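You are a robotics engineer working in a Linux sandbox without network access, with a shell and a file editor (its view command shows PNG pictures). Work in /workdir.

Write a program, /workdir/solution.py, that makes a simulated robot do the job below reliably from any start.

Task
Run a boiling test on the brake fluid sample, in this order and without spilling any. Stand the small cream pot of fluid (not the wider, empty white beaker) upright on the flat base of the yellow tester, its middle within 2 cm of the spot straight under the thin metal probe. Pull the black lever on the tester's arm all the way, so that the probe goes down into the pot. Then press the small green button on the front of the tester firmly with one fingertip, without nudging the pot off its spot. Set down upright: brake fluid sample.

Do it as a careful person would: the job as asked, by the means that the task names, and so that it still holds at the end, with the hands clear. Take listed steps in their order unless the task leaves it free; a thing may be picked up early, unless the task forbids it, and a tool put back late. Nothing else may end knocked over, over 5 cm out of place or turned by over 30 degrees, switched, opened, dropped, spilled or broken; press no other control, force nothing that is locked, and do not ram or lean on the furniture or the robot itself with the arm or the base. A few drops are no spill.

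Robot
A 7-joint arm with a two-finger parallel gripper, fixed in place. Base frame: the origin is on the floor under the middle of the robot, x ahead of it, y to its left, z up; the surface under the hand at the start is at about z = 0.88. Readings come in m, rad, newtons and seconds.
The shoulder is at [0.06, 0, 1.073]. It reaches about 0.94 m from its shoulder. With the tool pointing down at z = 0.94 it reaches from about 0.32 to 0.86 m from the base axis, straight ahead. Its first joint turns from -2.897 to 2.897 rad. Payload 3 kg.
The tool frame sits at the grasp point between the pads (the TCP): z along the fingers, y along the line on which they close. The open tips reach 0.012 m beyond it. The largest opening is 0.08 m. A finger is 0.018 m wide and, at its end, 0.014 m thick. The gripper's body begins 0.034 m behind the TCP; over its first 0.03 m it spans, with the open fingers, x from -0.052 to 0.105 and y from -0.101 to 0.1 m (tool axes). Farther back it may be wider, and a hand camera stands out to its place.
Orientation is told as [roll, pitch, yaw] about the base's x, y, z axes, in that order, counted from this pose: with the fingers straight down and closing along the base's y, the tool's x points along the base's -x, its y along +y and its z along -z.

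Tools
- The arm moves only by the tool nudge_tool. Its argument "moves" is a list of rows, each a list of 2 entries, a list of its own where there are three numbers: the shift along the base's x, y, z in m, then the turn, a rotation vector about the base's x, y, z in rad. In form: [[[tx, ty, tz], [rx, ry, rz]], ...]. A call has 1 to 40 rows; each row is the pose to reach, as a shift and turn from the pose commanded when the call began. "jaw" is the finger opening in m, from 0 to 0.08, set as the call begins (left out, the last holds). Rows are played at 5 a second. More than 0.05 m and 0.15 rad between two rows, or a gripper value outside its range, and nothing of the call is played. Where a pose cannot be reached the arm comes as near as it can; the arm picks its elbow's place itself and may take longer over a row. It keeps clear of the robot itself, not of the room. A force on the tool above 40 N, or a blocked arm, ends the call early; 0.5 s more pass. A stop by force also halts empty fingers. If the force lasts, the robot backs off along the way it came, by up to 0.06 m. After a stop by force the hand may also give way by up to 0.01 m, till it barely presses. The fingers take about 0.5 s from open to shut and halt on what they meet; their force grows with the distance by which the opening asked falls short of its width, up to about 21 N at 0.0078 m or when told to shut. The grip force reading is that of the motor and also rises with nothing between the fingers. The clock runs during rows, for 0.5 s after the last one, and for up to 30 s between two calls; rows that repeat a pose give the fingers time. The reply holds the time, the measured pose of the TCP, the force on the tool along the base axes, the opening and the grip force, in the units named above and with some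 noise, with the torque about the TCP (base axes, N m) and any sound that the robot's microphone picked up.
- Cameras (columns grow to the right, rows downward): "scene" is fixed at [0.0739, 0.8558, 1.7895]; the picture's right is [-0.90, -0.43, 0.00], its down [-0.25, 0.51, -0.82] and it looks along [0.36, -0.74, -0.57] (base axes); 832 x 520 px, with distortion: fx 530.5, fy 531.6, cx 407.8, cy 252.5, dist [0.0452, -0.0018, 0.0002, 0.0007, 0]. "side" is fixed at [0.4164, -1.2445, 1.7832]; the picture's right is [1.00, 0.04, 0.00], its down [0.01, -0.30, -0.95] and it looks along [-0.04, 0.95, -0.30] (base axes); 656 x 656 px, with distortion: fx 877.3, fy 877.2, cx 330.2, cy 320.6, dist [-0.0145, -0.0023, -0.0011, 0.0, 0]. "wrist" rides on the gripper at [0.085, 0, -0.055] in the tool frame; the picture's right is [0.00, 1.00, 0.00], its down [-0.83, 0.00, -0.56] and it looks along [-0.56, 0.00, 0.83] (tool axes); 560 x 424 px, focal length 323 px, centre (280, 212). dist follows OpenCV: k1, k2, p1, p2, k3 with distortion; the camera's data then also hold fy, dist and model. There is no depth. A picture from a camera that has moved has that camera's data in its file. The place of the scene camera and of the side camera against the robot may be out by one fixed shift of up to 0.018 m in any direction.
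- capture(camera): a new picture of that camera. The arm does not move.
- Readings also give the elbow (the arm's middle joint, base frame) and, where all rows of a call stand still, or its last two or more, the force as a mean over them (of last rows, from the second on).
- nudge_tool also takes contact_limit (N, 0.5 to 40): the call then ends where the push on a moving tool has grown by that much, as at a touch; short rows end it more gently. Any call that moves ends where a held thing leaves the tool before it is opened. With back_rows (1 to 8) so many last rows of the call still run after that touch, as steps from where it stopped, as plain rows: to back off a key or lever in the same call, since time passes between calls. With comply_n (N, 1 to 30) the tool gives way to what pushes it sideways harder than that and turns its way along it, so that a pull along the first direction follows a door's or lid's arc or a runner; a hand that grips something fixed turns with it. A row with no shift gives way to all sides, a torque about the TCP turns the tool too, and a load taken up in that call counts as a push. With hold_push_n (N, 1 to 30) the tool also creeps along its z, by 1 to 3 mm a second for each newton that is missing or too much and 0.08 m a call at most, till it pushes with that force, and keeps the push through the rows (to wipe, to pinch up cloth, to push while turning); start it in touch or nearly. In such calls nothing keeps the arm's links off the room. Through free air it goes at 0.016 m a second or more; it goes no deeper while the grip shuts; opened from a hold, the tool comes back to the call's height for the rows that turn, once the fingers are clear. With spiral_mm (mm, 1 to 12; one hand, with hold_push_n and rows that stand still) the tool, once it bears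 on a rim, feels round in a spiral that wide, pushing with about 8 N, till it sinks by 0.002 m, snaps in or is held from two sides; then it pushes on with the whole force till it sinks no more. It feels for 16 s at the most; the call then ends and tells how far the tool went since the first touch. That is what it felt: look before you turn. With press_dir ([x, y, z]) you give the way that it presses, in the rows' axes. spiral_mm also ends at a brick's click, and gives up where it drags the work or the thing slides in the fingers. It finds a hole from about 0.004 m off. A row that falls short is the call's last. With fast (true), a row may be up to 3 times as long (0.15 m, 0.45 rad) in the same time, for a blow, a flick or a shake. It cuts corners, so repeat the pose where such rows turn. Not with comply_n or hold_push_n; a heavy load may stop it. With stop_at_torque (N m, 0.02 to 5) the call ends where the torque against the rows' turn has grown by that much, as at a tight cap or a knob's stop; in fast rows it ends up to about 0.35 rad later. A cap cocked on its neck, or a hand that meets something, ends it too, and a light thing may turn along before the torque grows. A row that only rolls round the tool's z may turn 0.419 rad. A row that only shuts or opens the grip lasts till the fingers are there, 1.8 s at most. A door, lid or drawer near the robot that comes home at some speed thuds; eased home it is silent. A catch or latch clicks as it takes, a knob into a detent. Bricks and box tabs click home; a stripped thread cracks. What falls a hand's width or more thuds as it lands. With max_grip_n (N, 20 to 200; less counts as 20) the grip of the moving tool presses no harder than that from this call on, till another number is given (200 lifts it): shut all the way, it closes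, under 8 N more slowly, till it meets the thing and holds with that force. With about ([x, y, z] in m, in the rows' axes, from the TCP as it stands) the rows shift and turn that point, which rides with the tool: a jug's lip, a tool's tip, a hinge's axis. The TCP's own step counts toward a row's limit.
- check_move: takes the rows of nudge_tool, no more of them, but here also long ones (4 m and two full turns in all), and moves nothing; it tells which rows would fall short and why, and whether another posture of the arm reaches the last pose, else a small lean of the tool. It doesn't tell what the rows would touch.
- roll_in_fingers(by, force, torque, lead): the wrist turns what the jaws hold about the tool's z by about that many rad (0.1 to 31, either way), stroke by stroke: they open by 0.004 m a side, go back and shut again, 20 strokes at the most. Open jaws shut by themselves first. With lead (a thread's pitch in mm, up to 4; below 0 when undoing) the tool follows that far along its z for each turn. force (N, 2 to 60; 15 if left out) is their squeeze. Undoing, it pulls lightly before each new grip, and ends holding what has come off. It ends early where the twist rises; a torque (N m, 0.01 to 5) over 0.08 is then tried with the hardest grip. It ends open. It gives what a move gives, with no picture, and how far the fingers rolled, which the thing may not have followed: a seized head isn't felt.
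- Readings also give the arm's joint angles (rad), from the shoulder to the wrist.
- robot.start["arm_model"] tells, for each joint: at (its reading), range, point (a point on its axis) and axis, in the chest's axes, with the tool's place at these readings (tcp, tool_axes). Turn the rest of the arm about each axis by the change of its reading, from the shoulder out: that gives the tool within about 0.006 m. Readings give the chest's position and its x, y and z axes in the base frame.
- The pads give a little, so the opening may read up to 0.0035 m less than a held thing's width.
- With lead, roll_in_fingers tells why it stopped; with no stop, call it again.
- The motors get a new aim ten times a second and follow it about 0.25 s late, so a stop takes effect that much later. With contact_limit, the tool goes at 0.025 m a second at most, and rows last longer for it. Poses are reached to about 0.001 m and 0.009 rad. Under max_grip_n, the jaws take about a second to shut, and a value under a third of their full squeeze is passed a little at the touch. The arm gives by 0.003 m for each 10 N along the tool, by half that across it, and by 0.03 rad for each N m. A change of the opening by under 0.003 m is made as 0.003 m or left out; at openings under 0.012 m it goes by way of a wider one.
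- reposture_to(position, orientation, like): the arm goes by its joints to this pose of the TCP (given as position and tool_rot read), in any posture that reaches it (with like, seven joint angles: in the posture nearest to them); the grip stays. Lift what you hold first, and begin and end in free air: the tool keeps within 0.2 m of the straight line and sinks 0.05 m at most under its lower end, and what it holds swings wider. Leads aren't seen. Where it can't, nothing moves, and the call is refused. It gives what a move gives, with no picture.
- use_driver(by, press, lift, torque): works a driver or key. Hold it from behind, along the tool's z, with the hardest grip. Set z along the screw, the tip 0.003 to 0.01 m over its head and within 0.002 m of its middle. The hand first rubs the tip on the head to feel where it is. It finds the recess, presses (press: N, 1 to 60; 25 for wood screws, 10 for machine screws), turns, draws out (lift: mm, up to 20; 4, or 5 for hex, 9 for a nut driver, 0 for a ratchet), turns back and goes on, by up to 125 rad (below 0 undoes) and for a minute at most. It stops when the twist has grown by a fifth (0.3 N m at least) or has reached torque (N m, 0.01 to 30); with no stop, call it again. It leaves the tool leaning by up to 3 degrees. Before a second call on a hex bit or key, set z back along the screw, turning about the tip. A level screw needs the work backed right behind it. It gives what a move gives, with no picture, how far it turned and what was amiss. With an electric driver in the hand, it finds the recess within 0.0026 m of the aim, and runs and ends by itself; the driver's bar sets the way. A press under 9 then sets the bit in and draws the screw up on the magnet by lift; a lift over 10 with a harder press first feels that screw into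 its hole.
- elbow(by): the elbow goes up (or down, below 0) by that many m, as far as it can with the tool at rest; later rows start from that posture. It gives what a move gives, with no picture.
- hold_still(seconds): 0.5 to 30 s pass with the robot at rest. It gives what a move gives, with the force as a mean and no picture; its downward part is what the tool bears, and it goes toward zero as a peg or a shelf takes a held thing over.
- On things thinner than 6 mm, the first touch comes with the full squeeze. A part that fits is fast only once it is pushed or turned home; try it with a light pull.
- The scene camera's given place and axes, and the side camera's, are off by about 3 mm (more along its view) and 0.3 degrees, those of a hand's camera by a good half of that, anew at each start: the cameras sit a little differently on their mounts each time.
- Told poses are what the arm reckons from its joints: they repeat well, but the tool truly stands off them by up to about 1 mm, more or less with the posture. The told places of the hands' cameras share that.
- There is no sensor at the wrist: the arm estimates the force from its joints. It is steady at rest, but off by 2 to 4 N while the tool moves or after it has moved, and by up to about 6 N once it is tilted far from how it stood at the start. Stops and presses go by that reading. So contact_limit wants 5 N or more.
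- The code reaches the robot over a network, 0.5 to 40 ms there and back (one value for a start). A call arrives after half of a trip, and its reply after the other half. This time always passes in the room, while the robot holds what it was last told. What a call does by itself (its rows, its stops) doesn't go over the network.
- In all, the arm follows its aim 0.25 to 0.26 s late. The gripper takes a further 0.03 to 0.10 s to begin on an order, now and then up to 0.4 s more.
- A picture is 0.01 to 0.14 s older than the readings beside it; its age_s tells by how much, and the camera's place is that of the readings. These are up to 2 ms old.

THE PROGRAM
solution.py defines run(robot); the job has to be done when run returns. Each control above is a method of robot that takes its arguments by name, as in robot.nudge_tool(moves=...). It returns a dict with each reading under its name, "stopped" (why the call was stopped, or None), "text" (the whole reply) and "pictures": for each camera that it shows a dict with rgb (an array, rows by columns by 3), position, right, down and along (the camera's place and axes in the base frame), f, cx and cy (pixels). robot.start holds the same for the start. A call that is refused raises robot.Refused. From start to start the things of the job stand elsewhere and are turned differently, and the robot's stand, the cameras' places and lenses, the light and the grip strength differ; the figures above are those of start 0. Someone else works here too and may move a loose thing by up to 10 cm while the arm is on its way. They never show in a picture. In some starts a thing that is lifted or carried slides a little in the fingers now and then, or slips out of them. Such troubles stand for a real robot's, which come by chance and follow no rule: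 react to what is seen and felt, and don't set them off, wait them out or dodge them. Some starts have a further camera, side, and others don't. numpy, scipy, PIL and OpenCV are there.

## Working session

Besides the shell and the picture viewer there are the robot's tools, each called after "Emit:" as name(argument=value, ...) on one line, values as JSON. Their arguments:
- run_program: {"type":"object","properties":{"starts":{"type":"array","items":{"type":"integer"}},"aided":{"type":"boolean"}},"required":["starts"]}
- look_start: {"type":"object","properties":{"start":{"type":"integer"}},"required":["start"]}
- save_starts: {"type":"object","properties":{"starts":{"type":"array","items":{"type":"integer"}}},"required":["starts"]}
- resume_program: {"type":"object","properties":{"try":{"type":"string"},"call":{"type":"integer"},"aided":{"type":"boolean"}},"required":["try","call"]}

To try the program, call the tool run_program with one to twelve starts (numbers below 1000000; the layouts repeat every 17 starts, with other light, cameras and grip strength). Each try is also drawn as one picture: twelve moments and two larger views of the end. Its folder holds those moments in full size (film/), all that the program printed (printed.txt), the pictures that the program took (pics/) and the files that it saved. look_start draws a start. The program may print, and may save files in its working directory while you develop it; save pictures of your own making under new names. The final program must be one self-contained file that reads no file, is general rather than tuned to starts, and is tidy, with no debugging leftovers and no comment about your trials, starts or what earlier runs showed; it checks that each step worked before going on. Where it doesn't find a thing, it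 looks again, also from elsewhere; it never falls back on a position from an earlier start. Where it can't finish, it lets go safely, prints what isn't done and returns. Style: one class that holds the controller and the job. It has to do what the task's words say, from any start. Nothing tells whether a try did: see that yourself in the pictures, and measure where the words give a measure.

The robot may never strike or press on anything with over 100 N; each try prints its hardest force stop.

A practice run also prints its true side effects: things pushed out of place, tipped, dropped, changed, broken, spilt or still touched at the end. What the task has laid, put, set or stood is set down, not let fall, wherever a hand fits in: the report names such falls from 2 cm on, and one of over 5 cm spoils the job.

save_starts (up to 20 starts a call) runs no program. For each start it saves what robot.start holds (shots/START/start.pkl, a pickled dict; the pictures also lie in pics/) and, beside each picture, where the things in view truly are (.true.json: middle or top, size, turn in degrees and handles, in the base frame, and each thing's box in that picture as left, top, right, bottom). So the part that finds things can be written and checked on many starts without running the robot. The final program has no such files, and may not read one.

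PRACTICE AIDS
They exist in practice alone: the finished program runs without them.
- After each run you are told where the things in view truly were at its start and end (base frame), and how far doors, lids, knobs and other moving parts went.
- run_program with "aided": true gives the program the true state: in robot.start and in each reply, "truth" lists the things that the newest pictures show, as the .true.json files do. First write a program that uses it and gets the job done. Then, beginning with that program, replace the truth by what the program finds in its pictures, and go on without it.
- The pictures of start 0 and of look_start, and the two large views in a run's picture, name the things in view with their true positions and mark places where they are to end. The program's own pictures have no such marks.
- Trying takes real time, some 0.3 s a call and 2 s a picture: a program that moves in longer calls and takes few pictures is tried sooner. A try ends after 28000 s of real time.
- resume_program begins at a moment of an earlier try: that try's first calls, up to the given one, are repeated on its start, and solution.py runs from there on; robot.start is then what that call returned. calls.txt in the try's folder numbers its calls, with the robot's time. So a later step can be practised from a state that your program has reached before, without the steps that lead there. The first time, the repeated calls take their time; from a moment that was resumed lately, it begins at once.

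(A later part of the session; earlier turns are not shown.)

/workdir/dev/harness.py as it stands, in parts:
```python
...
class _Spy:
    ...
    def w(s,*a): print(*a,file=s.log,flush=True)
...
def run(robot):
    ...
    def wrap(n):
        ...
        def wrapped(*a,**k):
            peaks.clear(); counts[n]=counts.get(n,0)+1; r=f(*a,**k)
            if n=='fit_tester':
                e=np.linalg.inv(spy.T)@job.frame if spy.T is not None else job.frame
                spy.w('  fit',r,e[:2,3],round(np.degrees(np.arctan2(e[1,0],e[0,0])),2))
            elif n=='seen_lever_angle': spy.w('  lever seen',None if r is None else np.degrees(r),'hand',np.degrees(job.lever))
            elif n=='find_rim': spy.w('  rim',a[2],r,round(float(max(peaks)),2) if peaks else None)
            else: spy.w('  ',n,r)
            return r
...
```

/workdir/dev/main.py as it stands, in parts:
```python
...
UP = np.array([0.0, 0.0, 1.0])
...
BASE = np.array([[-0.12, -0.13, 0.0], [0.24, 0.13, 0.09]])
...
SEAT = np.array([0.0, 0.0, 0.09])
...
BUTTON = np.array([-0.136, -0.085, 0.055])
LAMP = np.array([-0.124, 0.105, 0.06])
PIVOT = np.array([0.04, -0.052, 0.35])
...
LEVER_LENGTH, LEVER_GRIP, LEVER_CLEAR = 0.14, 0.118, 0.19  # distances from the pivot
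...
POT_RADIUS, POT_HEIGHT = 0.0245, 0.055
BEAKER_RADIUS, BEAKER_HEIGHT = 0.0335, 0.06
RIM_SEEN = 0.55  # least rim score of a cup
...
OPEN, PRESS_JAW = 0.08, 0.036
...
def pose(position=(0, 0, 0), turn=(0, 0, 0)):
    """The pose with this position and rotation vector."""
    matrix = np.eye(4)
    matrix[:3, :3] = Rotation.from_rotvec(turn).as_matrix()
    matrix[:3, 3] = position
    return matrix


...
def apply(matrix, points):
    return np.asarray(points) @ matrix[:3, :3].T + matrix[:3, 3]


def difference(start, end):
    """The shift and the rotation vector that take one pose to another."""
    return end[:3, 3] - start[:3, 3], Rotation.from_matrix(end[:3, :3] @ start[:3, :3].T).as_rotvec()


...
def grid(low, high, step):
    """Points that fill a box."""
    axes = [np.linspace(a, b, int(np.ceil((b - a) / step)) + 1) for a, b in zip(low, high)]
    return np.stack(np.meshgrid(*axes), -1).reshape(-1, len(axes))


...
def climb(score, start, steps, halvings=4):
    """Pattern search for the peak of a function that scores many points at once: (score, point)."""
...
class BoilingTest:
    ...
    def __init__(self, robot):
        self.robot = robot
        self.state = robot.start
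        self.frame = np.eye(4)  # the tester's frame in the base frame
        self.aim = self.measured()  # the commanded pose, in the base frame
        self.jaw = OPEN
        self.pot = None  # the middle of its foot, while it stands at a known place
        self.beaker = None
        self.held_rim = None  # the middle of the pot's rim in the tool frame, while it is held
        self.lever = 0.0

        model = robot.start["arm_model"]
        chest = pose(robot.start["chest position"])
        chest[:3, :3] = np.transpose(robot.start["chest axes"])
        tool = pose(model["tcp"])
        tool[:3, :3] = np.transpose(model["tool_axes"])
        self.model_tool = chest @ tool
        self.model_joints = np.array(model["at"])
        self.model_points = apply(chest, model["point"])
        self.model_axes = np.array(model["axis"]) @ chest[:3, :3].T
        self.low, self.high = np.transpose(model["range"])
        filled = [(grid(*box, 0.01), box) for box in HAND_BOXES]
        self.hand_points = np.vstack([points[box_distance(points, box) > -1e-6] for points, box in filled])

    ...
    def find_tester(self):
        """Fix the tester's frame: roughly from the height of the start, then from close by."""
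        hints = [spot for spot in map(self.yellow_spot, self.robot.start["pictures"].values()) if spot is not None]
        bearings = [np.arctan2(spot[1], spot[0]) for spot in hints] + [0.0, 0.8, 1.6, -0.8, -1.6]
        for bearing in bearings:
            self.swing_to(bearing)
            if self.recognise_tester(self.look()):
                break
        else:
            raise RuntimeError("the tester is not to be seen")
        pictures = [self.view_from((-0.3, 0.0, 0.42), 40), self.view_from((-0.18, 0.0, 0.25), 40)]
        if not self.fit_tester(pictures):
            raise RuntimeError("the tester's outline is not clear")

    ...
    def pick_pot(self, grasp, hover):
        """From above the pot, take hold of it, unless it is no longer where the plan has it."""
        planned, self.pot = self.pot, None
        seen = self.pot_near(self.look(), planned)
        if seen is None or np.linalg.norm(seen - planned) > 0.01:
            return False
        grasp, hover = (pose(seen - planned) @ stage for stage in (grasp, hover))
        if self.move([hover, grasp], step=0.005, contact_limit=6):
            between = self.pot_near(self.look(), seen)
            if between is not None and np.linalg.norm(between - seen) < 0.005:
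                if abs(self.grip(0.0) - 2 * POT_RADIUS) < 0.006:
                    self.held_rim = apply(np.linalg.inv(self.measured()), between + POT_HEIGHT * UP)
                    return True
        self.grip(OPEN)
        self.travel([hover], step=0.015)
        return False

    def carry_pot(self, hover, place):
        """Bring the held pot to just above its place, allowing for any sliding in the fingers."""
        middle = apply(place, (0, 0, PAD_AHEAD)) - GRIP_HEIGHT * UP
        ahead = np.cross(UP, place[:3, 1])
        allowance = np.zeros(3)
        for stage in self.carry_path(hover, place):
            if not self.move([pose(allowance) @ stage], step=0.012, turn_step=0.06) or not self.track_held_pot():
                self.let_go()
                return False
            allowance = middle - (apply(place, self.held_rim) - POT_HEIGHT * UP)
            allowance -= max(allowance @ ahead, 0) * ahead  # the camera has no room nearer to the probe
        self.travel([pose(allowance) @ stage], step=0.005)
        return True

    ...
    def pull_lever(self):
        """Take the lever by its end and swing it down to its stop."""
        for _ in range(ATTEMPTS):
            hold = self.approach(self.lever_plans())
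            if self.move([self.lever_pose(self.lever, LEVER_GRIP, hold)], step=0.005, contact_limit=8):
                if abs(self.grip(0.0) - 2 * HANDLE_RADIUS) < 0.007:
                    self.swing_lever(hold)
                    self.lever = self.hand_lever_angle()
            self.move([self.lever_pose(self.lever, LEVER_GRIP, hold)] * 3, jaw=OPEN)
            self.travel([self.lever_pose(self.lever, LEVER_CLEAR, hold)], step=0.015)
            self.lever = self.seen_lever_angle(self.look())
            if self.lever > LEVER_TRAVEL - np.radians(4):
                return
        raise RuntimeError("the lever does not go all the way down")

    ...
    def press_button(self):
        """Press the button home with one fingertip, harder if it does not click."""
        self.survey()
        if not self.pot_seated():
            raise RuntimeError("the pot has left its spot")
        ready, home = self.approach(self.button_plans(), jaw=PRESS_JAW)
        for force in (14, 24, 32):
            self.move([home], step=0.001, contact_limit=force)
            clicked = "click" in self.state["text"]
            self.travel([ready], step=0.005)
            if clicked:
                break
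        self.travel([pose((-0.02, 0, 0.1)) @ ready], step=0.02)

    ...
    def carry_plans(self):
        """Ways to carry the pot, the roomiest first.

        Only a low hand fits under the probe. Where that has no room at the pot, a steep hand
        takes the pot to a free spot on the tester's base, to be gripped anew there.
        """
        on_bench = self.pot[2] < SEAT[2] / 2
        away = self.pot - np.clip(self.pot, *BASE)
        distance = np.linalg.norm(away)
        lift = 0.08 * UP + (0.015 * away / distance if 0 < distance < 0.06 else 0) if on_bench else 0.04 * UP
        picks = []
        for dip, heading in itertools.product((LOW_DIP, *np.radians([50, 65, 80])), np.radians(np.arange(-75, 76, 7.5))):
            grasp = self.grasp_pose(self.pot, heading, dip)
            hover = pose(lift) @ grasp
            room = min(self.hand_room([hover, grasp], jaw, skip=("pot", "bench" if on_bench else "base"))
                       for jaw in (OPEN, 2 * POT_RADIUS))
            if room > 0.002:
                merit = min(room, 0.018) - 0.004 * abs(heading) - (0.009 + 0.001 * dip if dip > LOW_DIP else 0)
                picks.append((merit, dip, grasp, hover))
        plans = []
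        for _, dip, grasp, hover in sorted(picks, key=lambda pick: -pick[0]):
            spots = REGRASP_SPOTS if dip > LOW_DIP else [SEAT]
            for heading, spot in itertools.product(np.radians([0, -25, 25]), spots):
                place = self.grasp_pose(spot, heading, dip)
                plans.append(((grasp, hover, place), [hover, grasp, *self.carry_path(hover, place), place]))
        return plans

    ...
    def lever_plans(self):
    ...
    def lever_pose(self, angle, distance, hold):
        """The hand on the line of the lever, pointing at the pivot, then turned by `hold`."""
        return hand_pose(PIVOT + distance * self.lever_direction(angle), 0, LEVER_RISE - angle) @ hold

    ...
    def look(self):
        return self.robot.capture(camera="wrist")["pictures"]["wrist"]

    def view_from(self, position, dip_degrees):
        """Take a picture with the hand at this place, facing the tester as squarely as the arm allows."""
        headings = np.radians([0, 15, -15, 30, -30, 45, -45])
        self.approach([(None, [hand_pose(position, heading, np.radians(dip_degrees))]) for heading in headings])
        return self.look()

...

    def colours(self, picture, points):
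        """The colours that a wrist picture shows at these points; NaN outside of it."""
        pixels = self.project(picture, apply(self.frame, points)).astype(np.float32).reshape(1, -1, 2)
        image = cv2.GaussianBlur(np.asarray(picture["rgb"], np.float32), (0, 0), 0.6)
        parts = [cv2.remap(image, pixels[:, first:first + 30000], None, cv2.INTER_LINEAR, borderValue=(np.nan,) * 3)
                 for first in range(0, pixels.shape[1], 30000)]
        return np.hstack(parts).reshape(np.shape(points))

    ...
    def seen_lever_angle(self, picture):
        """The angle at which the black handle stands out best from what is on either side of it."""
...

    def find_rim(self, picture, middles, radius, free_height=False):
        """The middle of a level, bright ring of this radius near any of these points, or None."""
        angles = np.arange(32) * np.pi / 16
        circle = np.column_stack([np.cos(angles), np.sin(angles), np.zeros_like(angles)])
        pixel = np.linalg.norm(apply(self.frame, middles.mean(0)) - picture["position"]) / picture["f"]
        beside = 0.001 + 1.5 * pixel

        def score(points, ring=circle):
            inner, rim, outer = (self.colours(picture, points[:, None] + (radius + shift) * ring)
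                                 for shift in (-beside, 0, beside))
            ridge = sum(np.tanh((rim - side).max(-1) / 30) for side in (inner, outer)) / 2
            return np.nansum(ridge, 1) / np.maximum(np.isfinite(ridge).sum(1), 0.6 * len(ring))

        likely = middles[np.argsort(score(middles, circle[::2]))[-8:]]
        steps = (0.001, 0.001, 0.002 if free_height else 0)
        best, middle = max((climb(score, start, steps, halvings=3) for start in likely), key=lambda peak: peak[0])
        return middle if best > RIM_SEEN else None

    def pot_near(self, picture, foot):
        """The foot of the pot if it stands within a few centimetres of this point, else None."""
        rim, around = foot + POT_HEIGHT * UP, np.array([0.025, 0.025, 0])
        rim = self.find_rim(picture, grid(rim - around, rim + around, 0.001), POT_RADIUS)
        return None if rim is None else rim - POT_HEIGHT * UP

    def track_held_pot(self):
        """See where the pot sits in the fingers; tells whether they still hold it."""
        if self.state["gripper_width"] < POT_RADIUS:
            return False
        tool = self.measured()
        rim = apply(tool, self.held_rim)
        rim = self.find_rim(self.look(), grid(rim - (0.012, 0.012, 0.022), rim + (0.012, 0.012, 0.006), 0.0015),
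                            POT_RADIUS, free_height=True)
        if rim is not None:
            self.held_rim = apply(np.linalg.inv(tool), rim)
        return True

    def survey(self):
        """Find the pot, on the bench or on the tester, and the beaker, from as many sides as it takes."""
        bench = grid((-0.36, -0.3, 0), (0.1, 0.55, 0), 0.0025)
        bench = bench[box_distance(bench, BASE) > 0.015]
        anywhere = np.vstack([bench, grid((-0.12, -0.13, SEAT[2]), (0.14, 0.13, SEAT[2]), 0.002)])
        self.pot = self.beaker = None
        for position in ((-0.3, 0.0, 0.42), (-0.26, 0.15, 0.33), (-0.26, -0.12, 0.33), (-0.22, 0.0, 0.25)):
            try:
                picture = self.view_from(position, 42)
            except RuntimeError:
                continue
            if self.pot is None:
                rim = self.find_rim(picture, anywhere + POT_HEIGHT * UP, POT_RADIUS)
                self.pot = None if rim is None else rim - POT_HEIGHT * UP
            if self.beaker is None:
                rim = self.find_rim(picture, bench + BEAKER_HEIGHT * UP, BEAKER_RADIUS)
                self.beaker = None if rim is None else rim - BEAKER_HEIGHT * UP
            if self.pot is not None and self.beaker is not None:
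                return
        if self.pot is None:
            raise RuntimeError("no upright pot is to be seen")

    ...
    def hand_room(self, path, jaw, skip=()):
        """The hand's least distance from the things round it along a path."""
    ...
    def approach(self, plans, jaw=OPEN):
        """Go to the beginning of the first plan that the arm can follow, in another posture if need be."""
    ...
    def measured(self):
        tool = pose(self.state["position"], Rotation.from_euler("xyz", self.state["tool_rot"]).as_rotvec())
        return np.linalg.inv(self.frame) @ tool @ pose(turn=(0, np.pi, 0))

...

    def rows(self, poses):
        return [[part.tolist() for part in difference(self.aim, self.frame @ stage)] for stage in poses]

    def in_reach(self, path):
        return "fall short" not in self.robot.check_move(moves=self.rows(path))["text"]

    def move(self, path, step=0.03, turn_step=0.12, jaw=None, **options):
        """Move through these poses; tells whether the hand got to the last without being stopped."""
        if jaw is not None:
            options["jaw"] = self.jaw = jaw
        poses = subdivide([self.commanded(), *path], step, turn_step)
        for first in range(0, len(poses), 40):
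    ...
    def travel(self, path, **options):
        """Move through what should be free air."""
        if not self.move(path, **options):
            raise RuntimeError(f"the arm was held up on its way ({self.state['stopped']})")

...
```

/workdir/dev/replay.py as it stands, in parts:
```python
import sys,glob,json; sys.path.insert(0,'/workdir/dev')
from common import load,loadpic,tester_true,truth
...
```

View /tmp/m.png

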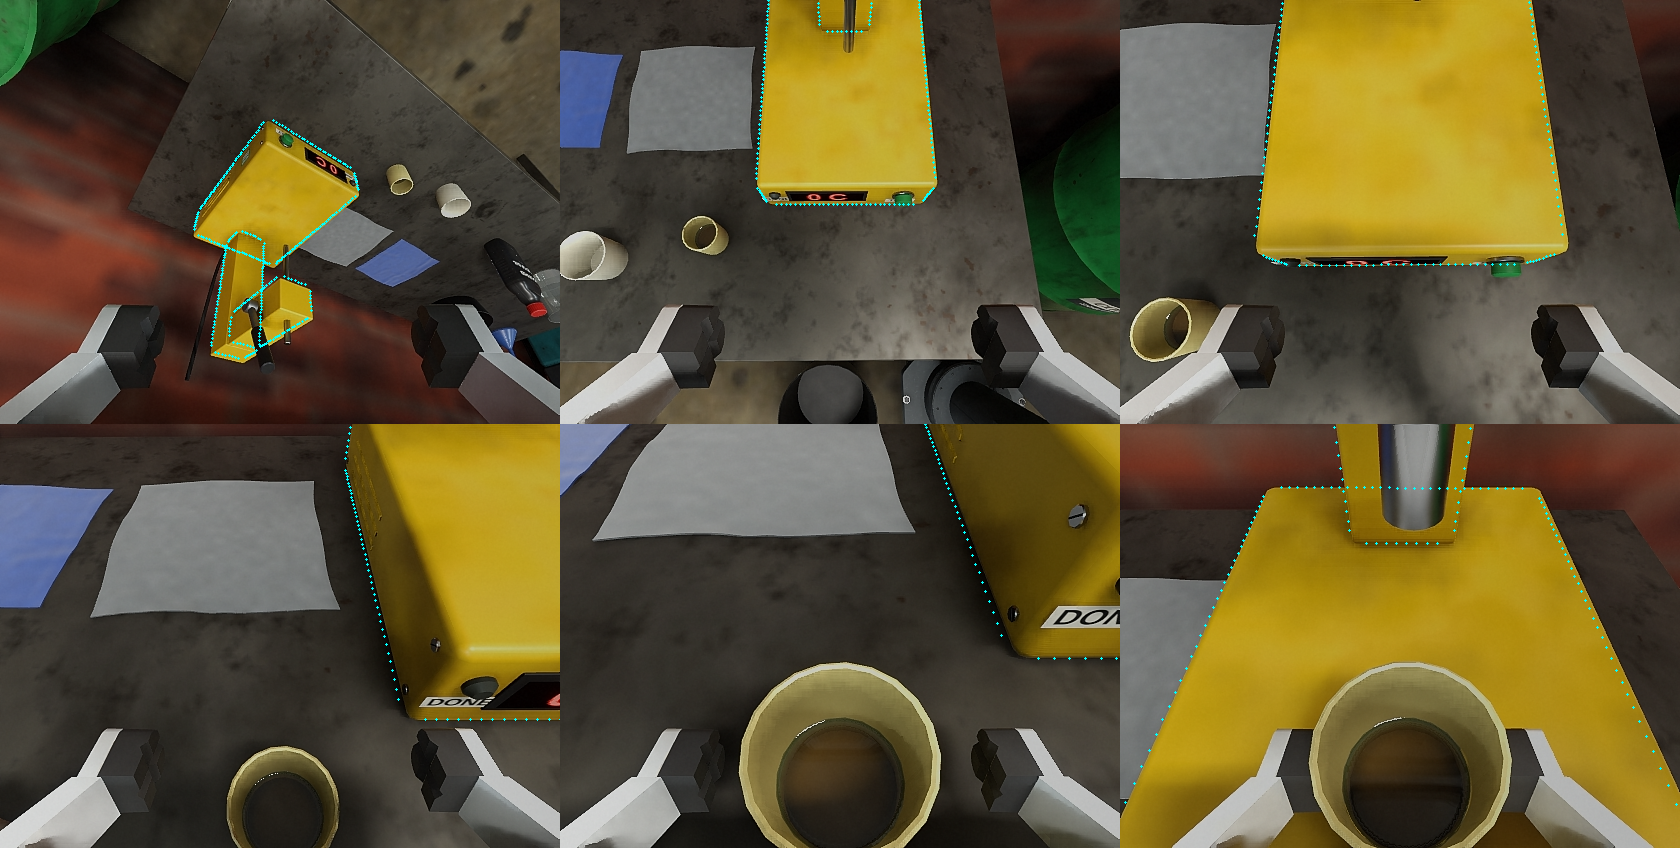

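```bash
cd /workdir && cat > dev/ed.py <<'EOF'
import re
class Ed:
    def __init__(s,p='/workdir/dev/main.py'): s.p=p; s.s=open(p).read()
    def rep(s,a,b):
        assert s.s.count(a)==1,(s.s.count(a),a); s.s=s.s.replace(a,b)
    def meth(s,name,new):
        m=re.search(r'(    @staticmethod\n)?    def '+name+r'\(.*?\n(?=\n    (def |@|# ----)|\n\ndef )',s.s,re.S); assert m,name
        s.s=s.s[:m.start()]+(new.strip('\n')+'\n' if new else '')+s.s[m.end()+(0 if new else 1):]
    def save(s):
        open(s.p,'w').write(s.s); open('/workdir/solution.py','w').write(s.s+open('/workdir/dev/harness.py').read()); compile(s.s,'m','exec')
EOF
python3 - <<'EOF'
import sys; sys.path.insert(0,'/workdir/dev')
from ed import Ed
e=Ed()
e.rep("LAMP = np.array([-0.124, 0.105, 0.06])","LAMP = np.array([-0.124, 0.107, 0.06])")
e.rep("[self.view_from((-0.3, 0.0, 0.42), 40), self.view_from((-0.18, 0.0, 0.25), 40)]","[self.view_from((-0.28, 0.0, 0.24), 18), self.view_from((-0.125, 0.0, 0.2), 40)]")
e.rep("        self.lever = 0.0\n","        self.rim_radius = POT_RADIUS  # as it appeared when the pot was last seen standing\n        self.lever = 0.0\n")
e.rep("def colours(self, picture, points):","def colours(self, picture, points, blur=0.6):")
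e.rep("(0, 0), 0.6)","(0, 0), blur)")
e.meth('find_rim','''
    def find_rim(self, picture, middles, radii):
        """A level, bright ring near one of these points and radii: (middle, radius), or (None, None)."""
        angles = np.arange(32) * np.pi / 16
        circle = np.column_stack([np.cos(angles), np.sin(angles), np.zeros_like(angles)])
        pixel = np.linalg.norm(apply(self.frame, middles.mean(0)) - picture["position"]) / picture["f"]
        beside, blur = 0.0018 + pixel, max(0.6, 0.0005 / pixel)

        def score(rings, spokes=circle):
            inner, rim, outer = (self.colours(picture, rings[:, None, :3] + (rings[:, None, 3:] + shift) * spokes, blur)
                                 for shift in (-beside, 0, beside))
            ridge = sum(np.tanh((rim - side).max(-1) / 22) for side in (inner, outer)) / 2
            return np.nansum(ridge, 1) / np.maximum(np.isfinite(ridge).sum(1), 0.6 * len(spokes))

        rings = np.vstack([np.insert(middles, 3, radius, axis=1) for radius in radii])
        likely = rings[np.argsort(score(rings, circle[::2]))[-10:]]
        peaks = [climb(score, ring, (0.001, 0.001, 0, 0.0005), halvings=3) for ring in likely]
        for best, ring in sorted(peaks, key=lambda peak: -peak[0]):
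            if best > RIM_SEEN and 0.92 * min(radii) < ring[3] < 1.08 * max(radii):
                return ring[:3], ring[3]
        return None, None
''')
e.meth('pot_near','''
    def pot_near(self, picture, foot):
        """The foot of the pot if it stands within a few centimetres of this point, else None."""
        around = grid((-0.025, -0.025, POT_HEIGHT), (0.025, 0.025, POT_HEIGHT), 0.001)
        rim, radius = self.find_rim(picture, foot + around, POT_RADIUS * np.array([0.97, 1.03]))
        if rim is None:
            return None
        self.rim_radius = radius
        return rim - POT_HEIGHT * UP
''')
e.meth('track_held_pot','''
    def track_held_pot(self):
        """See where the pot sits in the fingers; tells whether they still hold it."""
        if self.state["gripper_width"] < POT_RADIUS:
            return False
        picture, tool = self.look(), self.measured()
        around = apply(tool, self.held_rim) + grid((-0.015, -0.015, 0), (0.015, 0.015, 0), 0.001)
        rim, radius = self.find_rim(picture, around, self.rim_radius * np.linspace(0.82, 1.06, 7))
        if rim is not None:
            eye = apply(np.linalg.inv(self.frame), picture["position"])
            self.held_rim = apply(np.linalg.inv(tool), eye + (rim - eye) * self.rim_radius / radius)
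        return True
''')
e.rep("rim = self.find_rim(picture, anywhere + POT_HEIGHT * UP, POT_RADIUS)","rim, _ = self.find_rim(picture, anywhere + POT_HEIGHT * UP, [POT_RADIUS])")
e.rep("rim = self.find_rim(picture, bench + BEAKER_HEIGHT * UP, BEAKER_RADIUS)","rim, _ = self.find_rim(picture, bench + BEAKER_HEIGHT * UP, [BEAKER_RADIUS])")
e.rep('''        on_bench = self.pot[2] < SEAT[2] / 2
        away = self.pot - np.clip(self.pot, *BASE)
        distance = np.linalg.norm(away)
        lift = 0.08 * UP + (0.015 * away / distance if 0 < distance < 0.06 else 0) if on_bench else 0.04 * UP
''','''        support, lift = ("bench", 0.08) if self.pot[2] < SEAT[2] / 2 else ("base", 0.04)
        skip = ("pot", support)
''')
e.rep('''            hover = pose(lift) @ grasp
            room = min(self.hand_room([hover, grasp], jaw, skip=("pot", "bench" if on_bench else "base"))
                       for jaw in (OPEN, 2 * POT_RADIUS))
''','''            # The pot rises a little backward, or else whichever way leaves it the most room.
            drifts = 0.02 * np.array([np.cross(grasp[:3, 1], UP), (-1, 0, 0), (0, 0, 0), (0, 1, 0), (0, -1, 0)])
            gaps = self.distance(self.pot + POT_HEIGHT * UP + drifts, skip) - POT_RADIUS
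            hover = pose(lift * UP + drifts[np.argmax(np.minimum(gaps, 0.016))]) @ grasp
            room = min(self.hand_room([hover, grasp], jaw, skip) for jaw in (OPEN, 2 * POT_RADIUS))
''')
e.rep('''            hold = self.approach(self.lever_plans())
''','''            hold = self.approach(self.lever_plans())
            self.lever = self.seen_lever_angle(self.look())
            self.travel([self.lever_pose(self.lever, LEVER_CLEAR, hold)])
''')
e.rep('''        for force in (14, 24, 32):
            self.move([home], step=0.001, contact_limit=force)
''','''        for force in (26, 34):
            self.move([home], step=0.001, contact_limit=force)
''')
e.meth('rows','''
    def rows(self, poses):
        """Poses as shifts and turns from the commanded one, the turns running on past half a turn."""
        rows, last = [], np.zeros(3)
        for stage in poses:
            shift, turn = difference(self.aim, self.frame @ stage)
            other_way = turn * (1 - 2 * np.pi / max(np.linalg.norm(turn), 1e-9))
            last = min(turn, other_way, key=lambda choice: np.linalg.norm(choice - last))
            rows.append([shift.tolist(), last.tolist()])
        return rows
''')
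s=open('/workdir/dev/harness.py').read().replace("spy.w('  rim',a[2],r,","spy.w('  rim',r[0],r[1] and round(r[1],4),")
open('/workdir/dev/harness.py','w').write(s)
e.save()
EOF
```

```text
(no output)
```

Emit:
run_program(starts=[2,3,7,9,12,14], aided=true)

```text
start 2: the program ran to its end; ended at 106 s after 61 calls; force stops 0; side effects: none; picture: runs/009_start2/film.png
truly, at the start (base frame, m): brake fluid sample pot middle [0.439, 0.454, 0.908], turned -11.0 degrees; brake fluid tester seat top [0.63, 0.45, 0.97], turned -90.0 degrees; brake fluid tester probe lever middle [0.641, 0.398, 1.288], turned to 0.0 degrees (shut 0.0, open 75.0); brake fluid tester start button middle [0.5, 0.365, 0.935], slid to -0.0 (shut 0.0, open 0.004)
truly, at the end (base frame, m): brake fluid sample pot middle [0.631, 0.45, 0.997], turned -12.0 degrees; brake fluid tester seat top [0.63, 0.45, 0.97], turned -90.0 degrees; brake fluid tester probe lever middle [0.607, 0.398, 1.217], turned to 74.5 degrees (shut 0.0, open 75.0); brake fluid tester start button middle [0.5, 0.365, 0.935], slid to -0.0 (shut 0.0, open 0.004); brake fluid tester probe middle [0.63, 0.45, 1.076], slid to 0.1213 (shut 0.0, open 0.122); sample beaker middle [0.42, 0.761, 0.91], turned 0.0 degrees
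truly, parts that move: brake fluid tester probe lever turns from 0 (shut) to 75 (open) degrees: 0 at the start, 0 to 74.6 on the way, 74.5 at the end; brake fluid tester start button slides from 0 (shut) to 4 (open) mm: -0 at the start, -0 to 3.5 on the way, -0 at the end; brake fluid tester probe slides from 0 (shut) to 122 (open) mm: 0 at the start, 0 to 121.3 on the way, 121.3 at the end
Done: the pot stands under the lowered probe and the test has run.
{'survey': 2, 'pick_pot': 1, 'carry_pot': 1}

start 3: the program ran to its end; ended at 108 s after 61 calls; force stops 0; side effects: none; picture: runs/009_start3/film.png
truly, at the start (base frame, m): brake fluid sample pot middle [0.38, 0.517, 0.908], turned 27.0 degrees; brake fluid tester seat top [0.63, 0.35, 0.97], turned -90.0 degrees; brake fluid tester probe lever middle [0.641, 0.298, 1.288], turned to 0.0 degrees (shut 0.0, open 75.0); brake fluid tester start button middle [0.5, 0.265, 0.935], slid to -0.0 (shut 0.0, open 0.004)
truly, at the end (base frame, m): brake fluid sample pot middle [0.63, 0.35, 0.997], turned 24.0 degrees; brake fluid tester seat top [0.63, 0.35, 0.97], turned -90.0 degrees; brake fluid tester probe lever middle [0.607, 0.298, 1.217], turned to 74.5 degrees (shut 0.0, open 75.0); brake fluid tester start button middle [0.5, 0.265, 0.935], slid to -0.0 (shut 0.0, open 0.004); brake fluid tester probe middle [0.63, 0.35, 1.076], slid to 0.1212 (shut 0.0, open 0.122); sample beaker middle [0.42, 0.632, 0.91], turned 0.0 degrees
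truly, parts that move: brake fluid tester probe lever turns from 0 (shut) to 75 (open) degrees: 0 at the start, 0 to 74.5 on the way, 74.5 at the end; brake fluid tester start button slides from 0 (shut) to 4 (open) mm: -0 at the start, -0 to 3.8 on the way, -0 at the end; brake fluid tester probe slides from 0 (shut) to 122 (open) mm: 0 at the start, 0 to 121.2 on the way, 121.2 at the end
Done: the pot stands under the lowered probe and the test has run.
{'survey': 2, 'pick_pot': 1, 'carry_pot': 1}

start 7: the program ran to its end; ended at 106 s after 60 calls; force stops 0; side effects: none; picture: runs/009_start7/film.png
truly, at the start (base frame, m): brake fluid sample pot middle [0.373, -0.477, 0.908], turned 68.0 degrees; brake fluid tester seat top [0.35, -0.63, 0.97], turned 180.0 degrees; brake fluid tester probe lever middle [0.298, -0.641, 1.288], turned to 0.0 degrees (shut 0.0, open 75.0); brake fluid tester start button middle [0.265, -0.5, 0.935], slid to -0.0 (shut 0.0, open 0.004)
truly, at the end (base frame, m): brake fluid sample pot middle [0.35, -0.631, 0.997], turned 68.0 degrees; brake fluid tester seat top [0.35, -0.63, 0.97], turned 180.0 degrees; brake fluid tester probe lever middle [0.298, -0.607, 1.217], turned to 74.5 degrees (shut 0.0, open 75.0); brake fluid tester start button middle [0.265, -0.5, 0.935], slid to -0.0 (shut 0.0, open 0.004); brake fluid tester probe middle [0.35, -0.63, 1.076], slid to 0.1212 (shut 0.0, open 0.122); sample beaker middle [0.579, -0.42, 0.91], turned -90.0 degrees
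truly, parts that move: brake fluid tester probe lever turns from 0 (shut) to 75 (open) degrees: 0 at the start, 0 to 74.5 on the way, 74.5 at the end; brake fluid tester start button slides from 0 (shut) to 4 (open) mm: -0 at the start, -0 to 4 on the way, -0 at the end; brake fluid tester probe slides from 0 (shut) to 122 (open) mm: 0 at the start, 0 to 121.2 on the way, 121.2 at the end
Done: the pot stands under the lowered probe and the test has run.
{'survey': 2, 'pick_pot': 1, 'carry_pot': 1}

start 9: the program ran to its end; ended at 107 s after 61 calls; force stops 0; side effects: none; picture: runs/009_start9/film.png
truly, at the start (base frame, m): brake fluid sample pot middle [0.475, 0.403, 0.908], turned 137.0 degrees; brake fluid tester seat top [0.63, 0.45, 0.97], turned -90.0 degrees; brake fluid tester probe lever middle [0.641, 0.398, 1.288], turned to 0.0 degrees (shut 0.0, open 75.0); brake fluid tester start button middle [0.5, 0.365, 0.935], slid to -0.0 (shut 0.0, open 0.004)
truly, at the end (base frame, m): brake fluid sample pot middle [0.631, 0.451, 0.997], turned 159.0 degrees; brake fluid tester seat top [0.63, 0.45, 0.97], turned -90.0 degrees; brake fluid tester probe lever middle [0.607, 0.398, 1.217], turned to 74.5 degrees (shut 0.0, open 75.0); brake fluid tester start button middle [0.5, 0.365, 0.935], slid to -0.0 (shut 0.0, open 0.004); brake fluid tester probe middle [0.63, 0.45, 1.076], slid to 0.1213 (shut 0.0, open 0.122); sample beaker middle [0.42, 0.707, 0.91], turned 0.0 degrees
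truly, parts that move: brake fluid tester probe lever turns from 0 (shut) to 75 (open) degrees: 0 at the start, 0 to 74.6 on the way, 74.5 at the end; brake fluid tester start button slides from 0 (shut) to 4 (open) mm: -0 at the start, -0 to 3.5 on the way, -0 at the end; brake fluid tester probe slides from 0 (shut) to 122 (open) mm: 0 at the start, 0 to 121.3 on the way, 121.3 at the end
Done: the pot stands under the lowered probe and the test has run.
{'survey': 2, 'pick_pot': 1, 'carry_pot': 1}

start 12: the program ran to its end; ended at 109 s after 60 calls; force stops 0; side effects: none; picture: runs/009_start12/film.png
truly, at the start (base frame, m): brake fluid sample pot middle [0.534, 0.35, 0.908], turned -75.0 degrees; brake fluid tester seat top [0.5, 0.58, 0.97], turned 0.0 degrees; brake fluid tester probe lever middle [0.552, 0.591, 1.288], turned to 0.0 degrees (shut 0.0, open 75.0); brake fluid tester start button middle [0.585, 0.45, 0.935], slid to -0.0 (shut 0.0, open 0.004); sealed antifreeze bottle middle [0.121, 0.736, 1.585], turned 1.0 degrees
truly, at the end (base frame, m): brake fluid sample pot middle [0.499, 0.582, 0.997], turned -73.0 degrees; brake fluid tester seat top [0.5, 0.58, 0.97], turned 0.0 degrees; brake fluid tester probe lever middle [0.552, 0.557, 1.217], turned to 74.5 degrees (shut 0.0, open 75.0); brake fluid tester start button middle [0.585, 0.45, 0.935], slid to -0.0 (shut 0.0, open 0.004); brake fluid tester probe middle [0.5, 0.58, 1.076], slid to 0.1213 (shut 0.0, open 0.122); sample beaker middle [0.252, 0.37, 0.91], turned 90.0 degrees
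truly, parts that move: brake fluid tester probe lever turns from 0 (shut) to 75 (open) degrees: 0 at the start, 0 to 74.5 on the way, 74.5 at the end; brake fluid tester start button slides from 0 (shut) to 4 (open) mm: -0 at the start, -0 to 4 on the way, -0 at the end; brake fluid tester probe slides from 0 (shut) to 122 (open) mm: 0 at the start, 0 to 121.3 on the way, 121.3 at the end
Done: the pot stands under the lowered probe and the test has run.
{'survey': 2, 'pick_pot': 1, 'carry_pot': 1}

start 14: the program ran to its end; ended at 176 s after 98 calls; force stops 0; side effects: none; picture: runs/009_start14/film.png
truly, at the start (base frame, m): brake fluid sample pot middle [0.379, 0.616, 0.908], turned -175.0 degrees; brake fluid tester seat top [0.53, 0.55, 0.97], turned -90.0 degrees; brake fluid tester probe lever middle [0.541, 0.498, 1.288], turned to 0.0 degrees (shut 0.0, open 75.0); brake fluid tester start button middle [0.4, 0.465, 0.935], slid to -0.0 (shut 0.0, open 0.004)
truly, at the end (base frame, m): brake fluid sample pot middle [0.379, 0.616, 0.908], turned -175.0 degrees; brake fluid tester seat top [0.53, 0.55, 0.97], turned -90.0 degrees; brake fluid tester probe lever middle [0.541, 0.498, 1.288], turned to 0.0 degrees (shut 0.0, open 75.0); brake fluid tester start button middle [0.4, 0.465, 0.935], slid to -0.0 (shut 0.0, open 0.004); sample beaker middle [0.32, 0.735, 0.91], turned 0.0 degrees; brake fluid tester probe middle [0.53, 0.55, 1.197], slid to 0.0 (shut 0.0, open 0.122); oil absorbent mat middle [0.622, 0.832, 0.881], its own corners [[0.515, 0.714, 0.881], [0.733, 0.724, 0.881], [0.724, 0.944, 0.881], [0.507, 0.934, 0.882]], 100% lying open
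truly, parts that move: brake fluid tester probe lever turns from 0 (shut) to 75 (open) degrees: 0 at the start, 0 to 0 on the way, 0 at the end; brake fluid tester start button slides from 0 (shut) to 4 (open) mm: -0 at the start, -0 to -0 on the way, -0 at the end; brake fluid tester probe slides from 0 (shut) to 122 (open) mm: 0 at the start, 0 to 0 on the way, 0 at the end
Stopped: the pot does not stand under the probe. Not done: stand the pot under the probe; pull the lever; press the button; see the test through.
{'survey': 9, 'pick_pot': 9}
```

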